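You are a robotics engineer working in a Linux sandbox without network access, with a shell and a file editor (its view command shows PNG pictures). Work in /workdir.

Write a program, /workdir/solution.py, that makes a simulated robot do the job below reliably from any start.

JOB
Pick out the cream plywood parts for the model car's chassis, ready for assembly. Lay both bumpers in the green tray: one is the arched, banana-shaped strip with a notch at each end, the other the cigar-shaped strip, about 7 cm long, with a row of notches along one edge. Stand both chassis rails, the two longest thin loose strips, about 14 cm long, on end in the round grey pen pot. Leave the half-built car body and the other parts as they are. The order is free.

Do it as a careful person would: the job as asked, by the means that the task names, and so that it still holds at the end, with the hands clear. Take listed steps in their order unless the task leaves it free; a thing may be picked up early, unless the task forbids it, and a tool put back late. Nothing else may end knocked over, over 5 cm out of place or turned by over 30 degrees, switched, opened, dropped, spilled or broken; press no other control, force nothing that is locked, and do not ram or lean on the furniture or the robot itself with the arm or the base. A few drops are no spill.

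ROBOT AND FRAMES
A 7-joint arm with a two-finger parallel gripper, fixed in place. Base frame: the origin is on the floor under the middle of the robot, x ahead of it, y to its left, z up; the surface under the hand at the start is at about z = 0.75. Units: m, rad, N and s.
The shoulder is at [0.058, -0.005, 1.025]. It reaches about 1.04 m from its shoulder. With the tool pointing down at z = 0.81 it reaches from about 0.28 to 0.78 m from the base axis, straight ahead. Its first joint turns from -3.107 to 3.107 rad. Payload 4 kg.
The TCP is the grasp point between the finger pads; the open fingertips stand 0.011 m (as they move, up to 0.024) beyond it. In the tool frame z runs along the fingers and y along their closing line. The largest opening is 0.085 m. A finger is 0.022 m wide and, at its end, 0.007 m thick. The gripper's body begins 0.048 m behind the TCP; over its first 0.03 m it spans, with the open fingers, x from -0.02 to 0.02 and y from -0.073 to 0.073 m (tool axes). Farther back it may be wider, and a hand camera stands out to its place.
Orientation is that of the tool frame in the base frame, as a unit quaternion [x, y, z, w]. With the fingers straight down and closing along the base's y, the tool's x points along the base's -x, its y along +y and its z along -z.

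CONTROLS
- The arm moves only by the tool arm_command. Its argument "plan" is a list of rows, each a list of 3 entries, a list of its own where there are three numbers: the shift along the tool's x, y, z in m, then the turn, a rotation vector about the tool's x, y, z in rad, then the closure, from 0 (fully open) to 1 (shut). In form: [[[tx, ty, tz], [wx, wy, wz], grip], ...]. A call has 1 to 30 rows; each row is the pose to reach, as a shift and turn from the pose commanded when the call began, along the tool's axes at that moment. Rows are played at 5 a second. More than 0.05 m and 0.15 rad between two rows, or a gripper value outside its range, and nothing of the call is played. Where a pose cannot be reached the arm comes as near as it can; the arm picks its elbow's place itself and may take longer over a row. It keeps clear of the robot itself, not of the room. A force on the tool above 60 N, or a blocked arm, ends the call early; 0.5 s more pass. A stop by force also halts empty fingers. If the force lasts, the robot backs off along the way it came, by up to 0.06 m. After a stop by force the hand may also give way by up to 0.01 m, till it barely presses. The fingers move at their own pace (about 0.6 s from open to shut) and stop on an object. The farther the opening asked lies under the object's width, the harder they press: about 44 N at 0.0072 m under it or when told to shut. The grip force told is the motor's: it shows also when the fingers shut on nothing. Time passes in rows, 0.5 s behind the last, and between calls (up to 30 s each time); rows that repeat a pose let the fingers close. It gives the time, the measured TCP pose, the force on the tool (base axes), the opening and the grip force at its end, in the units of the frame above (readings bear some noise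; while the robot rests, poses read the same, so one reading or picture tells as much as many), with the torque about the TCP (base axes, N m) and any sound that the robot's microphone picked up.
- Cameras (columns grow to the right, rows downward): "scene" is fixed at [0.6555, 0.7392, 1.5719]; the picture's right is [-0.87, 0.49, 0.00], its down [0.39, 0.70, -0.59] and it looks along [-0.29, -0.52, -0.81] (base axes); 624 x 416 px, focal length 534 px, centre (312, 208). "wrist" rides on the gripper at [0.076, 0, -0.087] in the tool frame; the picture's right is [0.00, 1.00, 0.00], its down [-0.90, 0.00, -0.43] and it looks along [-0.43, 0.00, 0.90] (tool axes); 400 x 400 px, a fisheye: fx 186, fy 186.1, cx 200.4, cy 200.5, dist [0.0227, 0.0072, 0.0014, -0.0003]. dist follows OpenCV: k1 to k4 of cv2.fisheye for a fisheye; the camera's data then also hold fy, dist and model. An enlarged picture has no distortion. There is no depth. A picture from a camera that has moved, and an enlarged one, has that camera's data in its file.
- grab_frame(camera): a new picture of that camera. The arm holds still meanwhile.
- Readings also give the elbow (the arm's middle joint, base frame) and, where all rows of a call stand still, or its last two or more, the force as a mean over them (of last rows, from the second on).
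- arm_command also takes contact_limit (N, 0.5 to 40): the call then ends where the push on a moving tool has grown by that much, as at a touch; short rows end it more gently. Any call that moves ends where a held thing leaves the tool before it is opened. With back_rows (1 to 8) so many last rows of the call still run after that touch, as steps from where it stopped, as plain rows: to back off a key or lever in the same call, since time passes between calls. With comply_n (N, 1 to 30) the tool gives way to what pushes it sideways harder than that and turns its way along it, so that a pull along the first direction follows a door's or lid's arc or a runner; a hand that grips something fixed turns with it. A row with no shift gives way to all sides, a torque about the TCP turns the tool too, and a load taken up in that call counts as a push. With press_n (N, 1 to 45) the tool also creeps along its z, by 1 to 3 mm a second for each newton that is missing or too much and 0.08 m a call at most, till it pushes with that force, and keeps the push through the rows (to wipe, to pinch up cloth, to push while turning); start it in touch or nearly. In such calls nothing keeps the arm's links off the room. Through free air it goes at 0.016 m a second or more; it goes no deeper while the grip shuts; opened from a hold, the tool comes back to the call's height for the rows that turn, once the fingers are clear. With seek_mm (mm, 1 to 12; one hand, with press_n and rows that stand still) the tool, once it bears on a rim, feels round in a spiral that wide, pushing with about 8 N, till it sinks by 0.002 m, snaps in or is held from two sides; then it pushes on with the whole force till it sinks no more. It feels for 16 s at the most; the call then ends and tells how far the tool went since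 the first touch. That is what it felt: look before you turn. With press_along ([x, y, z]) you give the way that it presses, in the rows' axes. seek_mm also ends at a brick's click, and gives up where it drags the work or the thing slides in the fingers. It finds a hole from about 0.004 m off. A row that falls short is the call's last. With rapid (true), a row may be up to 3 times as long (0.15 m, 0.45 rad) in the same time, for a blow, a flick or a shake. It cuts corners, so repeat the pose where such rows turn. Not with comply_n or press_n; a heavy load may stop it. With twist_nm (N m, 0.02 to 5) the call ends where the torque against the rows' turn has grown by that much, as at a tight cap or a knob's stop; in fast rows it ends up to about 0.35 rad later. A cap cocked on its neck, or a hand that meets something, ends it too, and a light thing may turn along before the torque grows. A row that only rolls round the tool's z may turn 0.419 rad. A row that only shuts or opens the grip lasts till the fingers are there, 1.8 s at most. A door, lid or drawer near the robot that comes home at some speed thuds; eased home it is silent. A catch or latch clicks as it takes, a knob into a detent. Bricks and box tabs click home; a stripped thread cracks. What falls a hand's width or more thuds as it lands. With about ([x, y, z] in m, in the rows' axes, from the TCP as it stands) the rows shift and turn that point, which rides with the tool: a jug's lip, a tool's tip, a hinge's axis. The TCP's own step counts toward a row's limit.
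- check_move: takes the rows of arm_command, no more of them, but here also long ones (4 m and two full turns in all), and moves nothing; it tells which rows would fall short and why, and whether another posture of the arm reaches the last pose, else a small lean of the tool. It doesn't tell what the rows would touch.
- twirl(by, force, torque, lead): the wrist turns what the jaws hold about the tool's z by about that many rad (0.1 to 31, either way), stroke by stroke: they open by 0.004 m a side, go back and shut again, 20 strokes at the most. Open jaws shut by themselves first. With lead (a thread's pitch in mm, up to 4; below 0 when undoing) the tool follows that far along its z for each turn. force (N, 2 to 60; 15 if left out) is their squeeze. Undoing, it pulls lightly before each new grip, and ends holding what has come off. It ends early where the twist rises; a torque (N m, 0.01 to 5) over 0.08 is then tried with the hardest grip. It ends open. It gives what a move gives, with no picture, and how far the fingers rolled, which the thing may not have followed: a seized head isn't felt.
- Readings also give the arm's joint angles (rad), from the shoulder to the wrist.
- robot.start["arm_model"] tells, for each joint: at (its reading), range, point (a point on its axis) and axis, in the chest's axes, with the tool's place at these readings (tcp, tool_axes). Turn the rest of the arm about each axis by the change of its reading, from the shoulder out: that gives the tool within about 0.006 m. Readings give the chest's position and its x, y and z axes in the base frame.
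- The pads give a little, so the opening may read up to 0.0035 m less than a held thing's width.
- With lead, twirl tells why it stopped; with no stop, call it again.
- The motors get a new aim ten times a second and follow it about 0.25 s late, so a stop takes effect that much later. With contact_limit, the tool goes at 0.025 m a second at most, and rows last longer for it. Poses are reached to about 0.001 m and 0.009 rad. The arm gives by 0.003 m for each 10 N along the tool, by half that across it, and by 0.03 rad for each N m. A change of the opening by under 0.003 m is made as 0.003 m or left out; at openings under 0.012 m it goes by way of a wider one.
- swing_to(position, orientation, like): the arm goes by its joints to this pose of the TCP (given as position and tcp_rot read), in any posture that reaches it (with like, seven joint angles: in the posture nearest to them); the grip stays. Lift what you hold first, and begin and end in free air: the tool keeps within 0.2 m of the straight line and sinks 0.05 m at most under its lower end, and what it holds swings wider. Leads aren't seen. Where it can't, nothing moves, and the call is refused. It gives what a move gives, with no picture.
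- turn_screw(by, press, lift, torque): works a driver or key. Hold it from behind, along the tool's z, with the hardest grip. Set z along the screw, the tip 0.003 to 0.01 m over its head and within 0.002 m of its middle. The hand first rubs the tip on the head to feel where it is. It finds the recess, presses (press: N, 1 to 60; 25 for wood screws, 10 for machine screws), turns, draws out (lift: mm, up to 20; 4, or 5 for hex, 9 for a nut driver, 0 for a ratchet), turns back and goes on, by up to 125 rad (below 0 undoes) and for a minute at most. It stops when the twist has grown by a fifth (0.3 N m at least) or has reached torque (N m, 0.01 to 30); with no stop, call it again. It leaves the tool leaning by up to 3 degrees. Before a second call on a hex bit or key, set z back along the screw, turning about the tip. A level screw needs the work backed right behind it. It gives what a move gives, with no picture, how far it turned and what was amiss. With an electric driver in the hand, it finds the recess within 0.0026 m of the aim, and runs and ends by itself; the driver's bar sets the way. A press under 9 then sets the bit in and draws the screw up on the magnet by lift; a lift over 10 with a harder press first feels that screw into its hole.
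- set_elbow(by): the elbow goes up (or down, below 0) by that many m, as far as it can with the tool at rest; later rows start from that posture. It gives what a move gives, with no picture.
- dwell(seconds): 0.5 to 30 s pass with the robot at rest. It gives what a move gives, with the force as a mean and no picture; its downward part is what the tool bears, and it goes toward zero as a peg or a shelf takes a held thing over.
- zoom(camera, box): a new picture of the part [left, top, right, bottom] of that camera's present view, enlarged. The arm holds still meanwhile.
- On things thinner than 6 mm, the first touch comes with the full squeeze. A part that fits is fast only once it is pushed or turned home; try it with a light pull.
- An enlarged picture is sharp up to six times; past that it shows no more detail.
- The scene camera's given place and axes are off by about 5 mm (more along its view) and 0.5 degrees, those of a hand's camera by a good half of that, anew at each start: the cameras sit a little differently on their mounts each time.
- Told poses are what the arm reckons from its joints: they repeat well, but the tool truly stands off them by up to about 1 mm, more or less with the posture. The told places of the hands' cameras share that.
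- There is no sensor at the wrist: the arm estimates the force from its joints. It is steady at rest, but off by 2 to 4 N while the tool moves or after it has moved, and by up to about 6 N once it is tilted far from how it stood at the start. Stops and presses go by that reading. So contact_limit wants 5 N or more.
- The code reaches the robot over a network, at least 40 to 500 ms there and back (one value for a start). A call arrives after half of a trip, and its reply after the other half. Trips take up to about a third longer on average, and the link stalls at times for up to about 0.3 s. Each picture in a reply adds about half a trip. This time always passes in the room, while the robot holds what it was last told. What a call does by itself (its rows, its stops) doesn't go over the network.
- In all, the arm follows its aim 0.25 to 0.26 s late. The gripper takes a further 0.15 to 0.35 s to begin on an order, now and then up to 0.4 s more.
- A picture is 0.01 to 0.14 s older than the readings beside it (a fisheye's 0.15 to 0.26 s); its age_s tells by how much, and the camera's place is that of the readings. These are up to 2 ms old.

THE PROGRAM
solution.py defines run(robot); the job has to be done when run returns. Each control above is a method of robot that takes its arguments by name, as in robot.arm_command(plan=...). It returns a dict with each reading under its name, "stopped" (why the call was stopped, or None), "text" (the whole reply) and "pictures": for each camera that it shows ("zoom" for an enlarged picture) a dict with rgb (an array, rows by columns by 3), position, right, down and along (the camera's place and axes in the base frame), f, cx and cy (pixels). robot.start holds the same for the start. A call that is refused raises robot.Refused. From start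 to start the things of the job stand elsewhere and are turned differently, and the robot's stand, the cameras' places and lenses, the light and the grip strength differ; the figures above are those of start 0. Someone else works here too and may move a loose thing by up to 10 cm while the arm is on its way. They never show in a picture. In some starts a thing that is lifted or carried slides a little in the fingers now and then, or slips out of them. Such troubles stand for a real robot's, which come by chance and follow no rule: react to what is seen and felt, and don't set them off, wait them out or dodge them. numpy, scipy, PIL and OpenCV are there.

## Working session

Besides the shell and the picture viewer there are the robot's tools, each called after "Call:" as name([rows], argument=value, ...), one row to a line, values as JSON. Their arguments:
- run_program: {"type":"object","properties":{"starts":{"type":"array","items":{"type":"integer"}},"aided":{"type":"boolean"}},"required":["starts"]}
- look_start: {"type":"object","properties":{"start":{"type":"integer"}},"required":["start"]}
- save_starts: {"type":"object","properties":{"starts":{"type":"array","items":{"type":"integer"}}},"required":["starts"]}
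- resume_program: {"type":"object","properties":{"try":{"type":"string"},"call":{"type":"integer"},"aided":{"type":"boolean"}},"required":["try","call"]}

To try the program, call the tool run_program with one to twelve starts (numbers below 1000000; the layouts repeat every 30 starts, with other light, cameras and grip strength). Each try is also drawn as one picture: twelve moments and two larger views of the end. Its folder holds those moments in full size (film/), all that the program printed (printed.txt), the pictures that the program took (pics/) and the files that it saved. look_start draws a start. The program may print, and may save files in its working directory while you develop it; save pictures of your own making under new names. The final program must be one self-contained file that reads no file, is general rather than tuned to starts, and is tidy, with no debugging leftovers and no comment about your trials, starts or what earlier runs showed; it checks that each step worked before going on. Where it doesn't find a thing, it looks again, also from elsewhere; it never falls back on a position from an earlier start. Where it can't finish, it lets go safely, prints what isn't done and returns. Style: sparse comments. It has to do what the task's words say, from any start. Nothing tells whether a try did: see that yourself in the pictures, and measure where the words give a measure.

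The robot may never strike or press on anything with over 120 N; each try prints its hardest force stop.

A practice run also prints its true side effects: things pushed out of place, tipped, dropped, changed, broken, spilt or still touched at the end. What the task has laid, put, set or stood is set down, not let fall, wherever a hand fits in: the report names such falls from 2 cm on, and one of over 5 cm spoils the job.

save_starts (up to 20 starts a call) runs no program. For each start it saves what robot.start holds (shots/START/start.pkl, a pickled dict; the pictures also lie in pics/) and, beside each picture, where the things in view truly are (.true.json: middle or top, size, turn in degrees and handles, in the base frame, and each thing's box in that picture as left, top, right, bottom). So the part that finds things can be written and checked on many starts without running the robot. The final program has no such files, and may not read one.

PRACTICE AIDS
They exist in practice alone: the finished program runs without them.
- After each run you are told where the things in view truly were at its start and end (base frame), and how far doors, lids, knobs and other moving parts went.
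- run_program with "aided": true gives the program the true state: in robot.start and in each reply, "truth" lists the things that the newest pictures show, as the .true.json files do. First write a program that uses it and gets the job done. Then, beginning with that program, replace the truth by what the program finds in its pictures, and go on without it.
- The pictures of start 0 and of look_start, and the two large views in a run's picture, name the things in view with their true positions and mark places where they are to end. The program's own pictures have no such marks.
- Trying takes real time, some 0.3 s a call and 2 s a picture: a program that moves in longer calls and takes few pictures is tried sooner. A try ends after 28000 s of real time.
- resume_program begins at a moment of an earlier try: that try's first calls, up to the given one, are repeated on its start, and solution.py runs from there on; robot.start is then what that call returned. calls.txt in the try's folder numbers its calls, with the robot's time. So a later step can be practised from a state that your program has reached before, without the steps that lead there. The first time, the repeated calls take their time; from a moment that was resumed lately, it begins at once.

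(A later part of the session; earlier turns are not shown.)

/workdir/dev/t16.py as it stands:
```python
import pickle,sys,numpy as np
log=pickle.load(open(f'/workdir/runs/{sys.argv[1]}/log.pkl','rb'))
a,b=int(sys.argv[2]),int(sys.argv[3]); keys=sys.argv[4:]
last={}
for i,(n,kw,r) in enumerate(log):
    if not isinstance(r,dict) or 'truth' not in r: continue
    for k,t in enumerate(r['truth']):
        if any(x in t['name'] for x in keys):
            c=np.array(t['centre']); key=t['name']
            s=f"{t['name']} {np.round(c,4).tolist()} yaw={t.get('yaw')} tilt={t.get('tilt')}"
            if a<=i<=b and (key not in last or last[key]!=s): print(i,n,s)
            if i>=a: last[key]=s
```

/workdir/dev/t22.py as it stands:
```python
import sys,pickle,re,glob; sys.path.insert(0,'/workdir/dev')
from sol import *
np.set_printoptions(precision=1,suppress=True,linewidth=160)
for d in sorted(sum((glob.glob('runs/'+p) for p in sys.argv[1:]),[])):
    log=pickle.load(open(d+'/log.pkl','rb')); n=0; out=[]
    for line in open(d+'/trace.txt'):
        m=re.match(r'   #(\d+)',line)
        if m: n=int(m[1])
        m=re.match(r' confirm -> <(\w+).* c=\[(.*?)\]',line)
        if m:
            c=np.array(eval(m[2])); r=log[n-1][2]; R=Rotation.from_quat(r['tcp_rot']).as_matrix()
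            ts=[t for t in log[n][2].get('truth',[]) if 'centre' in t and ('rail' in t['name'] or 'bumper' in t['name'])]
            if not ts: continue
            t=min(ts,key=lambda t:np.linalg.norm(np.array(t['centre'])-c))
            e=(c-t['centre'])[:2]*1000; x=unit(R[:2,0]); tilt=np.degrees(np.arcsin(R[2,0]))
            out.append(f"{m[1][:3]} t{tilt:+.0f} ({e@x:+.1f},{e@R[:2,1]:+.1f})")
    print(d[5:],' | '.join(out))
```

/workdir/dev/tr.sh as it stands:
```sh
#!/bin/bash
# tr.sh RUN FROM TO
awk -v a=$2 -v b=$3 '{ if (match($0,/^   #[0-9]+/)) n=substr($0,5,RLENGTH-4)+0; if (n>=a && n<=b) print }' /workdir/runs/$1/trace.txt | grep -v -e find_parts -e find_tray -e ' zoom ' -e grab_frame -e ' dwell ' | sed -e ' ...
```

```bash
cd /workdir; cat > dev/t23.py <<'E'
import pickle,sys,glob,numpy as np
for run in sys.argv[1:]:
    try: log=pickle.load(open(f'/workdir/runs/{run}/log.pkl','rb'))
    except Exception as e: print(run,e); continue
    for i,(n,kw,r) in enumerate(log):
        if isinstance(r,dict) and 'left the tool' in (r.get('stopped') or ''):
            print(run,i,'t',r['t'],'p',r['position'],'gap',r['finger_gap'],r['stopped'][:60], '| sound:', [l for l in r['text'].split('\n') if 'sound' in l.lower() or 'thud' in l.lower()])
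            seen={}
            for j in range(i,min(i+40,len(log))):
                rr=log[j][2]
                if isinstance(rr,dict) and 'truth' in rr:
                    for t in rr['truth']:
                        if 'rail' in t['name'] or 'bumper' in t['name']:
                            s=(t['name'],tuple(np.round(t['centre'],2)))
                            if s not in seen: seen[s]=j
            print('    ',[(j,k[0][:9],[float(x) for x in k[1]]) for k,j in seen.items()])
E
python dev/t23.py 016_start15 019_start26 019_start7 023_start4 024_start18 024_start23 024_start26 | cut -c1-700
```

```text
016_start15 153 t 353.3 p [0.3059, 0.3791, 0.8855] gap 0.0003 stopped in row 10: the held thing left the tool; the command | sound: []
     [(153, 'front bum', [0.61, 0.21, 0.75]), (153, 'rear bump', [0.62, 0.26, 0.75]), (153, 'chassis r', [0.36, 0.29, 0.75]), (153, 'chassis r', [0.23, 0.64, 0.81]), (175, 'chassis r', [0.36, 0.3, 0.78]), (179, 'chassis r', [0.28, 0.66, 0.97]), (184, 'chassis r', [0.28, 0.66, 0.96]), (188, 'chassis r', [0.26, 0.65, 0.97]), (189, 'chassis r', [0.26, 0.65, 0.83]), (190, 'chassis r', [0.26, 0.65, 0.82]), (192, 'chassis r', [0.26, 0.66, 0.82])]
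019_start26 62 t 148.5 p [0.6133, 0.2944, 0.7835] gap 0.0 stopped in row 5: the held thing left the tool; the commande | sound: []
     [(62, 'front bum', [0.62, 0.28, 0.75]), (62, 'rear bump', [0.57, 0.51, 0.75]), (62, 'chassis r', [0.56, 0.1, 0.75]), (62, 'chassis r', [0.43, 0.36, 0.75]), (89, 'rear bump', [0.57, 0.52, 0.75])]
019_start26 90 t 214.0 p [0.5836, 0.5162, 0.7945] gap 0.0 stopped in row 3: the held thing left the tool; the commande | sound: []
     [(90, 'front bum', [0.62, 0.28, 0.75]), (90, 'rear bump', [0.57, 0.52, 0.75]), (90, 'chassis r', [0.56, 0.1, 0.75]), (90, 'chassis r', [0.43, 0.36, 0.75]), (108, 'rear bump', [0.57, 0.52, 0.78]), (112, 'rear bump', [0.66, 0.3, 0.78]), (117, 'rear bump', [0.66, 0.3, 0.76]), (119, 'rear bump', [0.66, 0.3, 0.75])]
019_start26 147 t 333.4 p [0.3768, 0.4877, 0.9482] gap 0.0 stopped in row 20: the held thing left the tool; the command | sound: ['heard: thud']
     [(147, 'front bum', [0.62, 0.28, 0.75]), (147, 'rear bump', [0.66, 0.3, 0.75]), (147, 'chassis r', [0.4, 0.3, 0.75]), (147, 'chassis r', [0.43, 0.36, 0.75]), (170, 'chassis r', [0.43, 0.36, 0.78]), (174, 'chassis r', [0.28, 0.7, 0.96]), (178, 'chassis r', [0.25, 0.69, 0.97]), (179, 'chassis r', [0.25, 0.69, 0.83]), (180, 'chassis r', [0.25, 0.69, 0.82]), (182, 'chassis r', [0.24, 0.7, 0.81])]
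019_start7 68 t 151.7 p [0.5482, 0.4806, 0.805] gap 0.0013 stopped in row 4: the held thing left the tool; the commande | sound: []
     [(68, 'front bum', [0.6, 0.26, 0.75]), (68, 'rear bump', [0.53, 0.53, 0.75]), (68, 'chassis r', [0.42, 0.29, 0.75]), (68, 'chassis r', [0.09, 0.46, 0.75]), (104, 'rear bump', [0.53, 0.53, 0.78])]
023_start4 87 t 233.6 p [0.571, 0.4343, 0.7727] gap 0.058 stopped in row 1: the held thing left the tool; the commande | sound: []
     [(87, 'front bum', [0.63, 0.21, 0.75]), (87, 'rear bump', [0.57, 0.45, 0.75]), (87, 'chassis r', [0.41, 0.22, 0.75]), (87, 'chassis r', [0.45, 0.38, 0.75]), (112, 'rear bump', [0.57, 0.45, 0.78]), (116, 'rear bump', [0.6, 0.21, 0.78]), (121, 'rear bump', [0.6, 0.21, 0.76]), (122, 'rear bump', [0.6, 0.21, 0.75])]
023_start4 161 t 379.8 p [0.3365, 0.4501, 0.8689] gap 0.0 stopped in row 13: the held thing left the tool; the command | sound: []
     [(161, 'front bum', [0.63, 0.21, 0.75]), (161, 'rear bump', [0.6, 0.21, 0.75]), (161, 'chassis r', [0.41, 0.22, 0.75]), (161, 'chassis r', [0.34, 0.47, 0.82]), (187, 'chassis r', [0.41, 0.22, 0.78]), (191, 'chassis r', [0.34, 0.29, 0.75])]
023_start4 191 t 431.6 p [0.4228, 0.234, 0.9058] gap 0.0 stopped in row 7: the held thing left the tool; the commande | sound: []
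     [(191, 'front bum', [0.63, 0.21, 0.75]), (191, 'rear bump', [0.6, 0.21, 0.75]), (191, 'chassis r', [0.34, 0.29, 0.75]), (191, 'chassis r', [0.34, 0.47, 0.82]), (213, 'chassis r', [0.34, 0.29, 0.78]), (217, 'chassis r', [0.38, 0.43, 0.96]), (221, 'chassis r', [0.36, 0.44, 0.97]), (222, 'chassis r', [0.36, 0.45, 0.83]), (223, 'chassis r', [0.36, 0.45, 0.82]), (225, 'chassis r', [0.35, 0.45, 0.81])]
024_start18 168 t 331.0 p [0.5401, 0.1167, 0.974] gap 0.0 stopped in row 27: the held thing left the tool; the command | sound: ['heard: thud']
     [(168, 'front bum', [0.56, -0.37, 0.75]), (168, 'rear bump', [0.55, -0.34, 0.75]), (168, 'chassis r', [0.57, 0.06, 0.81]), (168, 'chassis r', [0.27, 0.38, 0.75]), (169, 'chassis r', [0.11, 0.41, 0.01])]
024_start23 100 t 218.5 p [0.5131, -0.4303, 0.7789] gap 0.0576 stopped in row 5: the held thing left the tool; the commande | sound: []
     [(100, 'front bum', [0.52, -0.45, 0.75]), (100, 'rear bump', [0.52, -0.43, 0.75]), (100, 'chassis r', [0.36, -0.32, 0.75]), (100, 'chassis r', [0.36, -0.14, 0.75]), (131, 'chassis r', [0.36, -0.32, 0.78]), (135, 'chassis r', [0.59, 0.04, 0.96]), (139, 'chassis r', [0.58, 0.02, 0.97])]
024_start26 43 t 125.6 p [0.6324, 0.2862, 0.8256] gap 0.0121 stopped in row 11: the held thing left the tool; the command | sound: []
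     [(43, 'front bum', [0.65, 0.33, 0.75]), (43, 'rear bump', [0.57, 0.51, 0.75]), (43, 'chassis r', [0.56, 0.1, 0.75]), (43, 'chassis r', [0.43, 0.36, 0.75]), (63, 'front bum', [0.65, 0.33, 0.78]), (64, 'front bum', [0.65, 0.32, 0.75])]
```

```bash
cd /workdir; python - <<'E'
import pickle,numpy as np
log=pickle.load(open('runs/024_start18/log.pkl','rb'))
for i in (167,168,169):
    n,kw,r=log[i]
    print(i,n, r['text'][:1500] if isinstance(r,dict) else r)
print(np.round([np.r_[a,b,c] for a,b,c in log[168][1]['plan']],3))
E
```

```text
167 check_move every row is in reach
168 arm_command t: 331.0
position: [0.5401, 0.1167, 0.974]
tcp_rot: [0.869, -0.475, -0.122, -0.065]
ft_force: [0.2, 0.9, 0.0]
wrist_torque: [-0.07, 0.11, -0.15]
finger_gap: 0.0
grasp_force: 13.6
joint angles: [-0.014, 0.593, -0.171, 1.319, -0.159, 1.36, -1.093]
elbow: [0.2939, -0.0088, 1.3738]
joints allow a turn about the tool's z of: [2.269, -5.061]
chest position: [0.0002, -0.0001, 1.0246]
chest axes: [[1.0, 0.0, 0.0], [0.0, 1.0, 0.0], [0.0, 0.0, 1.0]]
heard: thud
stopped in row 27: the held thing left the tool; the commanded pose is now the measured one
169 arm_command t: 334.0
position: [0.491, 0.0376, 0.9546]
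tcp_rot: [0.999, 0.038, -0.001, 0.001]
ft_force: [0.5, 0.3, -0.3]
wrist_torque: [0.09, 0.19, -0.03]
finger_gap: 0.0
grasp_force: 13.1
joint angles: [-0.159, 0.41, -0.344, 1.677, 0.154, 1.082, -0.155]
elbow: [0.2229, -0.0321, 1.4108]
joints allow a turn about the tool's z of: [4.189, -4.189]
chest position: [0.0002, -0.0001, 1.0246]
chest axes: [[1.0, 0.0, 0.0], [0.0, 1.0, 0.0], [0.0, 0.0, 1.0]]
heard: thud, thud
[[ 0.009  0.    -0.023  0.     0.     0.     1.   ]
 [ 0.017  0.    -0.047  0.     0.     0.     1.   ]
 [ 0.026  0.    -0.07   0.     0.     0.     1.   ]
 [ 0.025  0.003 -0.075 -0.03  -0.027  0.086  1.   ]
 [ 0.025  0.007 -0.079 -0.058 -0.053  0.174  1.   ]
 [ 0.025  0.01  -0.083 -0.084 -0.079  0.261  1.   ]
 [ 0.025  0.014 -0.087 -0.107 -0.105  0.35   1.   ]
 [ 0.025  0.017 -0.091 -0.128 -0.13   0.439  1.   ]
 [ 0.025  0.021 -0.096 -0.146 -0.155  0.53   1.   ]
 [ 0.025  0.024 -0.1   -0.162 -0.179  0.62   1.   ]
 [ 0.024  0.028 -0.104 -0.176 -0.203  0.712  1.   ]
 [ 0.024  0.031 -0.108 -0.188 -0.225  0.803  1.   ]
 [ 0.024  0.035 -0.112 -0.197 -0.247  0.896  1.   ]
 [ 0.024  0.038 -0.116 -0.204 -0.267  0.989  1.   ]
 [ 0.024  0.041 -0.121 -0.208 -0.286  1.082  1.   ]
 [ 0.024  0.045 -0.125 -0.21  -0.303  1.176  1.   ]
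 [ 0.023  0.048 -0.129 -0.209 -0.319  1.27   1.   ]
 [ 0.023  0.052 -0.133 -0.206 -0.333  1.364  1.   ]
 [ 0.023  0.055 -0.137 -0.201 -0.346  1.459  1.   ]
 [ 0.023  0.059 -0.142 -0.193 -0.356  1.554  1.   ]
 [ 0.023  0.062 -0.146 -0.183 -0.364  1.649  1.   ]
 [ 0.023  0.066 -0.15  -0.17  -0.369  1.744  1.   ]
 [ 0.022  0.069 -0.154 -0.154 -0.373  1.839  1.   ]
 [ 0.022  0.073 -0.158 -0.137 -0.373  1.934  1.   ]
 [ 0.022  0.076 -0.162 -0.116 -0.37   2.029  1.   ]
 [ 0.022  0.079 -0.167 -0.093 -0.365  2.123  1.   ]
 [ 0.022  0.083 -0.171 -0.068 -0.355  2.217  1.   ]
 [ 0.022  0.086 -0.175 -0.04  -0.343  2.31   1.   ]
 [ 0.021  0.09  -0.179 -0.01  -0.326  2.403  1.   ]
 [ 0.021  0.093 -0.183  0.023 -0.305  2.495  1.   ]]
```

```bash
cd /workdir; cat dev/replay.py; cat dev/build.sh; cat dev/wrap*.py 2>/dev/null | head -120; ls dev
```

```text
import sys, pickle, numpy as np, cv2
sys.path.insert(0,'dev'); import sol; from sol import *
np.set_printoptions(precision=4,suppress=True,linewidth=160)
class Done(BaseException): pass
class Fake:
    class Refused(Exception): pass
    def __init__(s, rundir, upto):
        s.log=pickle.load(open(rundir+'/log.pkl','rb')); s.start=s.log[0][2]; s.n=0; s.upto=upto
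    def __getattr__(s,name):
        def call(**kw):
            s.n+=1
            if s.n>=s.upto: raise Done
            nm,k,r=s.log[s.n]
            assert nm==name,(s.n,nm,name)
            if isinstance(r,str): raise s.Refused(r)
            return r
        return call
def replay(rundir,upto):
    job=Job(Fake(rundir,upto)); job.args={}
    for n in ('choose_grasp','deliveries','pick'):
        def mk(n,f):
            def g(*a,**k): job.args[n]=a; return f(*a,**k)
            return g
        setattr(job,n,mk(n,getattr(job,n)))
    try: job.run()
    except Done: pass
    return job
#!/bin/bash
cd /workdir; cat src/a_head.py src/b_vision.py src/c_arm.py src/d_job.py > dev/sol.py
if [ "$1" = final ]; then cp dev/sol.py solution.py; else cat dev/sol.py dev/wrap.py > solution.py; fi
python3 -c "import ast;ast.parse(open('solution.py').read())"; wc -l solution.py; date


# ---- development wrapper
import pickle as _pickle, time as _time, traceback as _tb, functools as _ft
_plain_run = run
_lines = []
_say = print
def _note(*a): _lines.append(' '.join(str(x) for x in a))
class _Spy:
    def __init__(s, robot):
        s._r = robot; s.start = robot.start; s.Refused = robot.Refused; s.log = [('start', {}, robot.start)]
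    def __getattr__(s, name):
        f = getattr(s._r, name)
        def call(**kw):
            try: r = f(**kw)
            except s.Refused as e:
                _note('   REFUSED', name, e); s.log.append((name, kw, str(e))); raise
            s.log.append((name, kw, r)); n = len(s.log) - 1
            if 'position' in r:
                _note(f"   #{n} {name} rows={len(kw.get('plan', []))} t={r['t']} p={r['position']} F={r['ft_force']} gap={r['finger_gap']} g={r['grasp_force']} q={np.round(r['joint angles'], 2).tolist()}", ('STOP ' + r['stopped'][:90]) if r['stopped'] else '', r.get('sound', ''))
            elif name == 'check_move': _note(f'   #{n} check', r['text'].split('truth')[0][:200].strip())
            else: _note(f"   #{n} {name} {kw}")
            return r
        return call
def _fmt(v):
    if isinstance(v, Part): return f"<{v.shape.name[:6]} c={np.round(v.centre, 4).tolist()} yaw={np.degrees(v.yaw):.1f} pitch={np.degrees(np.arcsin(np.clip(v.axes[2, 0], -1, 1))):.1f} s={v.score:.3f}>"
    if isinstance(v, Shape): return v.name
    if isinstance(v, Pose): return f"<Pose {np.round(v.p, 4).tolist()} {np.degrees([v.yaw, v.tilt, v.lean]).round(1).tolist()}>"
    if isinstance(v, View): return 'view'
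    if isinstance(v, (list, tuple)): return '[' + ', '.join(_fmt(x) for x in v[:4]) + ']'
    if isinstance(v, np.ndarray): return str(np.round(v, 4).tolist()) if v.size < 8 else 'arr'
    if isinstance(v, float): return '%.4f' % v
    return str(v)
def _trace(f, name):
    @_ft.wraps(f)
    def g(*a, **k):
        t = _time.process_time(); r = f(*a, **k)
        _note(f" {name} -> {_fmt(r)} ({_time.process_time() - t:.1f}s)"); return r
    return g
def run(robot):
    spy = _Spy(robot); G = globals()
    def _both(*a): _note('>>', *a); _say(f'#{len(spy.log) - 1}', *a)
    G['print'] = _both
    for n in ('camera_offset', 'find_parts', 'find_tray', 'find_pot', 'fit_held', 'find_standing', 'find_overlying'): G[n] = _trace(G[n], n)
    for n in ('choose_grasp', 'route', 'stand', 'lay'): setattr(Job, n, _trace(getattr(Job, n), n))
    for n in ('find', 'confirm', 'count_standing'): setattr(Bench, n, _trace(getattr(Bench, n), n))
    Arm.touch = _trace(Arm.touch, 'touch')
    _touch = Arm.touch
    def touch(self, *a):
        _note(' offset', np.round((self.measured.p - self.pose.p) * 1000, 1).tolist(), np.round(turn_of(self.measured.R.T @ self.pose.R), 3).tolist())
        return _touch(self, *a)
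    Arm.touch = touch
    try: _plain_run(spy)
    except Exception: print(_tb.format_exc())
    finally:
        _pickle.dump(spy.log, open('log.pkl', 'wb')); print('cpu %.0f' % _time.process_time()); open('trace.txt', 'w').write('\n'.join(_lines))
build.sh
col.py
drop25.pkl
drops.py
e1.py
e2.py
e3.py
e3b.py
e4.py
ed.py
g.pkl
geo.py
lib0.py
mkpoly.py
model0.py
o.png
o2.png
ov.py
ov2.py
polys.pkl
potset.pkl
potset.py
replay.py
s.png
s2.png
scenes0.png
scenes1.png
scenes2.png
scenes3.png
sheet.py
showlog.py
sol.py
solution_keep.py
src_v3
t1.py
t10.py
t11.py
t12.py
t13.py
t14.py
t15.py
t16.py
t17.py
t18.py
t19.py
t2.py
t20.py
t21.py
t22.py
t23.py
t3.py
t4.py
t5.py
t6.py
t7.py
t8.py
t9.py
tr.sh
wrap.py
x1.py
```

```bash
cd /workdir; python dev/t22.py '024*' | tail -15; dev/tr.sh 024_start26 36 75 200; dev/tr.sh 024_start23 92 104 200
```

```text
024_start13 cig t+21 (-0.1,+0.0) | ban t+14 (-0.4,+1.4) | cha t+20 (+0.2,-0.2) | cha t+20 (+1.3,-0.3)
024_start14 cig t+14 (-0.1,+0.1) | ban t+21 (-0.3,+0.7) | cha t+30 (+0.3,+0.9) | cha t+38 (+0.5,+1.6)
024_start16 cig t+14 (-1.5,+1.2) | ban t-14 (-2.5,-0.4) | cha t+20 (-0.8,+0.7) | cha t+38 (-2.0,+1.8)
024_start17 cig t+14 (-1.4,-1.1) | ban t-21 (+1.0,+0.1) | cha t+12 (-0.2,-1.6) | cha t+30 (+0.3,-1.5)
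024_start18 cig t+14 (+0.5,+0.4) | ban t-21 (-3.8,-1.1) | cha t+30 (-2.7,-0.5) | cha t+20 (-0.1,+2.3)
024_start23 cig t-21 (-2.1,-0.1) | ban t-21 (-1.3,-1.3) | cha t+30 (-1.4,-0.6) | cha t+38 (-1.2,+0.7)
024_start24 cig t+9 (+0.1,+0.6) | ban t+9 (-0.0,+0.8) | cha t+30 (-0.7,+1.1) | cha t+12 (-1.2,-0.1)
024_start26 cig t+21 (+0.1,-0.9) | cig t+14 (-0.8,+0.1) | ban t+14 (+0.4,-0.6) | cha t+30 (+0.3,+0.2) | cha t+30 (-0.2,-0.5)
024_start27 cig t+14 (+0.3,-1.4) | ban t+14 (-1.1,-1.2) | cha t+30 (-0.2,-0.3) | cha t+30 (-1.2,-2.0)
024_start28 cig t+14 (-0.9,+0.1) | ban t-21 (-0.2,-1.1) | cha t+30 (-1.0,-0.1) | cha t+30 (-0.4,-1.1)
024_start29 cig t+14 (-0.3,+0.2) | ban t-14 (-1.0,-1.5) | cha t+12 (+0.0,+0.4) | cha t+38 (-1.4,-0.0)
024_start4 cig t+14 (+0.5,-0.6) | ban t-21 (-1.5,-0.2) | cha t+12 (+0.6,+0.1) | cha t+30 (-0.4,-0.5)
   #36 rows=11 t=115.1 p=[0.568, 0.4677, 0.7765] gap=0.0236 g=0.8 q=[1.01, 0.98, 0.47, 1.34, -0.6, 0.58, 0.25] STOP 10: the force on the tool changed by as much as was asked; the commanded po 
 touch -> 0.0000 (0.0s)
   #37 rows=1 t=116.8 p=[0.5681, 0.4679, 0.7769] gap=0.0157 g=17.9 q=[1.01, 0.98, 0.47, 1.34, -0.6, 0.58, 0.25]  
   #38 rows=1 t=117.9 p=[0.5681, 0.468, 0.7769] gap=0.0157 g=17.7 q=[1.01, 0.98, 0.47, 1.34, -0.6, 0.58, 0.25]  
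   #39 rows=4 t=119.6 p=[0.5687, 0.4677, 0.8064] gap=0.0157 g=17.6 q=[1.02, 0.94, 0.5, 1.33, -0.57, 0.63, 0.22]  
 fit_held -> <cigar- c=[0.5775, 0.4738, 0.7829] yaw=36.7 pitch=-0.0 s=1.000> (0.5s)
 route -> [<Pose [0.5682, 0.4689, 0.8315] [34.4, 21.0, 0.0]>, <Pose [0.6003, 0.378, 0.8315] [19.2, 21.0, 0.0]>, <Pose [0.6325, 0.2872, 0.8315] [4.1, 21.0, 0.0]>, <Pose [0.6325, 0.2872, 0.8083] [4.1, 2
   #42 check every row is in reach
   #43 rows=11 t=125.6 p=[0.6324, 0.2862, 0.8256] gap=0.0121 g=0.1 q=[0.92, 0.87, 0.68, 1.51, -0.62, 0.62, 0.01] STOP 11: the held thing left the tool; the commanded pose is now the measured on 
>> cigar-shaped bumper: the part slipped out of the fingers
   #44 rows=5 t=127.5 p=[0.6318, 0.2863, 0.9549] gap=0.0121 g=0.1 q=[0.96, 0.72, 0.78, 1.36, -0.47, 0.9, -0.1]  
   #45 rows=3 t=128.9 p=[0.632, 0.2865, 1.0055] gap=0.0121 g=0.1 q=[0.97, 0.68, 0.83, 1.26, -0.45, 1.04, -0.12]  
   #46 swing_to rows=0 t=132.1 p=[0.5633, 0.2552, 1.005] gap=0.0121 g=0.0 q=[0.47, 0.64, 0.0, 1.08, -0.0, 1.42, -0.04]  
   #47 rows=2 t=133.4 p=[0.5633, 0.2552, 0.9551] gap=0.0121 g=0.0 q=[0.47, 0.68, -0.0, 1.18, 0.0, 1.28, -0.04]  
 find_pot -> [[0.719, 0.4985], 0.2371] (0.5s)
 find -> [<cigar- c=[0.6457, 0.3305, 0.7609] yaw=5.5 pitch=0.0 s=0.945>, view] (6.3s)
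   #51 check every row is in reach
 choose_grasp -> Grasp(along=(0.0), facing=1, tilt=(0.24434609527920614), endwise=False) (1.5s)
   #52 rows=1 t=145.8 p=[0.5632, 0.2552, 0.9554] gap=0.0252 g=0.0 q=[0.47, 0.67, -0.0, 1.18, 0.0, 1.28, -0.04]  
   #53 rows=8 t=148.2 p=[0.6446, 0.3306, 0.8946] gap=0.0252 g=0.1 q=[0.62, 0.83, 0.12, 1.11, 0.02, 0.98, -0.46]  
 find_pot -> [[0.7405, 0.4962], 0.2963] (0.4s)
   #55 rows=4 t=151.2 p=[0.6446, 0.3308, 0.8144] gap=0.0252 g=0.0 q=[0.62, 0.92, 0.12, 1.2, 0.02, 0.8, -0.47]  
 confirm -> <cigar- c=[0.6452, 0.3308, 0.753] yaw=5.5 pitch=0.0 s=0.848> (0.1s)
   #58 rows=1 t=154.6 p=[0.6438, 0.3302, 0.8061] gap=0.0252 g=0.1 q=[0.62, 0.93, 0.12, 1.21, 0.02, 0.79, -0.47]  
 offset [-0.2, -0.5, 0.1] [0.001, 0.001, 0.003]
   #59 rows=6 t=156.7 p=[0.6439, 0.331, 0.7806] gap=0.0252 g=0.1 q=[0.62, 0.97, 0.12, 1.22, 0.01, 0.74, -0.48]  
   #60 rows=11 t=159.3 p=[0.6442, 0.3314, 0.778] gap=0.0252 g=0.2 q=[0.62, 0.98, 0.12, 1.22, 0.01, 0.74, -0.48] STOP 9: the force on the tool changed by as much as was asked; the commanded pos 
 touch -> 0.0020 (0.0s)
   #61 rows=1 t=165.2 p=[0.6443, 0.3314, 0.7785] gap=0.018 g=17.4 q=[0.62, 0.98, 0.12, 1.22, 0.02, 0.74, -0.48]  
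   #62 rows=1 t=166.2 p=[0.6443, 0.3314, 0.7785] gap=0.018 g=16.8 q=[0.62, 0.98, 0.12, 1.22, 0.02, 0.74, -0.48]  
   #63 rows=4 t=167.9 p=[0.644, 0.3309, 0.808] gap=0.018 g=16.0 q=[0.62, 0.93, 0.12, 1.2, 0.02, 0.8, -0.47]  
 fit_held -> <cigar- c=[0.6365, 0.3295, 0.7674] yaw=8.6 pitch=49.0 s=0.552> (0.6s)
 route -> [<Pose [0.644, 0.3307, 0.808] [5.5, 14.0, 0.0]>, <Pose [0.6413, 0.2887, 0.8095] [5.2, 14.0, 0.0]>, <Pose [0.6413, 0.2887, 0.8095] [5.2, 14.0, 0.0]>] (0.0s)
   #66 check every row is in reach
   #67 rows=4 t=172.9 p=[0.641, 0.2888, 0.8096] gap=0.0124 g=0.2 q=[0.57, 0.88, 0.11, 1.31, 0.02, 0.73, -0.42]  
   #68 rows=1 t=174.4 p=[0.6411, 0.289, 0.8095] gap=0.0 g=25.2 q=[0.57, 0.88, 0.11, 1.31, 0.02, 0.73, -0.43]  
>> cigar-shaped bumper: the part slipped out of the fingers
   #69 rows=6 t=176.5 p=[0.641, 0.2884, 0.9547] gap=0.0 g=25.9 q=[0.56, 0.72, 0.11, 1.13, 0.02, 1.08, -0.4]  
   #70 rows=6 t=178.5 p=[0.5715, 0.2576, 0.9548] gap=0.0 g=25.2 q=[0.46, 0.7, -0.02, 1.14, 0.01, 1.3, -0.05]  
 find_pot -> [[0.7187, 0.4967], 0.3482] (0.8s)
 find -> [<cigar- c=[0.6521, 0.3175, 0.7629] yaw=-10.7 pitch=0.0 s=0.950>, view] (6.6s)
   #74 rows=1 t=188.8 p=[0.5767, 0.2635, 0.9545] gap=0.0 g=24.8 q=[0.46, 0.71, -0.02, 1.11, 0.01, 1.32, -0.04]  
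 find_pot -> [[0.7221, 0.4995], 0.3916] (0.5s)
 fit_held -> <banana c=[0.516, -0.4081, 0.789] yaw=179.9 pitch=0.4 s=0.805> (0.6s)
 route -> [<Pose [0.5141, -0.4159, 0.8274] [91.4, -19.4, 0.0]>, <Pose [0.5125, -0.4305, 0.8274] [92.7, -30.6, 0.0]>, <Pose [0.5125, -0.4305, 0.8031] [92.7, -30.6, 0.0]>] (0.0s)
   #94 check every row is in reach
   #95 rows=5 t=213.7 p=[0.513, -0.4308, 0.8039] gap=0.0619 g=18.1 q=[-0.79, 0.89, -0.4, 1.56, 1.21, 0.79, 1.27]  
 fit_held -> <banana c=[0.514, -0.4247, 0.7889] yaw=-177.5 pitch=-0.1 s=0.824> (0.5s)
   #99 rows=1 t=216.9 p=[0.5131, -0.4298, 0.8034] gap=0.0619 g=18.7 q=[-0.79, 0.89, -0.4, 1.56, 1.21, 0.8, 1.26]  
 offset [0.4, -0.4, 0.3] [0.002, 0.001, 0.0]
   #100 rows=5 t=218.5 p=[0.5131, -0.4303, 0.7789] gap=0.0576 g=0.0 q=[-0.77, 0.93, -0.37, 1.57, 1.25, 0.76, 1.21] STOP 5: the held thing left the tool; the commanded pose is now the measured one 
>> banana-shaped bumper: the part slipped out of the fingers
   #101 rows=7 t=220.5 p=[0.5127, -0.4306, 0.9556] gap=0.0593 g=0.0 q=[-0.86, 0.69, -0.55, 1.42, 0.96, 1.04, 1.6]  
   #102 rows=24 t=225.9 p=[0.4545, -0.3811, 0.9548] gap=0.0593 g=0.0 q=[-0.92, 0.66, -0.28, 1.25, 0.18, 1.26, -0.06]  
 find_pot -> [[0.7611, -0.2583], 0.4650] (0.5s)
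```

```bash
cd /workdir; python dev/t16.py 024_start26 40 130 "front bum" tray; ls runs/024_start26/pics | head -80 | tr '\n' ' '
```

```text
000_scene.json 000_scene.png 000_wrist.json 000_wrist.png 001_scene.json 001_scene.png 002_zoom.json 002_zoom.png 003_zoom.json 003_zoom.png 005_zoom.json 005_zoom.png 007_zoom.json 007_zoom.png 013_zoom.json 013_zoom.png 017_zoom.json 017_zoom.png 018_wrist.json 018_wrist.png 021_zoom.json 021_zoom.png 024_wrist.json 024_wrist.png 026_wrist.json 026_wrist.png 030_zoom.json 030_zoom.png 032_wrist.json 032_wrist.png 035_wrist.json 035_wrist.png 041_wrist.json 041_wrist.png 045_zoom.json 045_zoom.png 055_zoom.json 055_zoom.png 063_wrist.json 063_wrist.png 066_zoom.json 066_zoom.png 071_wrist.json 071_wrist.png 074_zoom.json 074_zoom.png 084_zoom.json 084_zoom.png 091_wrist.json 091_wrist.png 094_zoom.json 094_zoom.png 096_wrist.json 096_wrist.png 098_zoom.json 098_zoom.png 101_wrist.json 101_wrist.png 103_zoom.json 103_zoom.png 105_wrist.json 105_wrist.png 108_wrist.json 108_wrist.png 114_wrist.json 114_wrist.png 117_zoom.json 117_zoom.png 127_zoom.json 127_zoom.png 132_zoom.json 132_zoom.png 133_wrist.json 133_wrist.png 142_wrist.json 142_wrist.png 144_zoom.json 144_zoom.png 146_wrist.json 146_wrist.png Traceback (most recent call last):
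  File "/workdir/dev/t16.py", line 9, in <module>
    c=np.array(t['centre']); key=t['name']
               ~^^^^^^^^^^
KeyError: 'centre'
```

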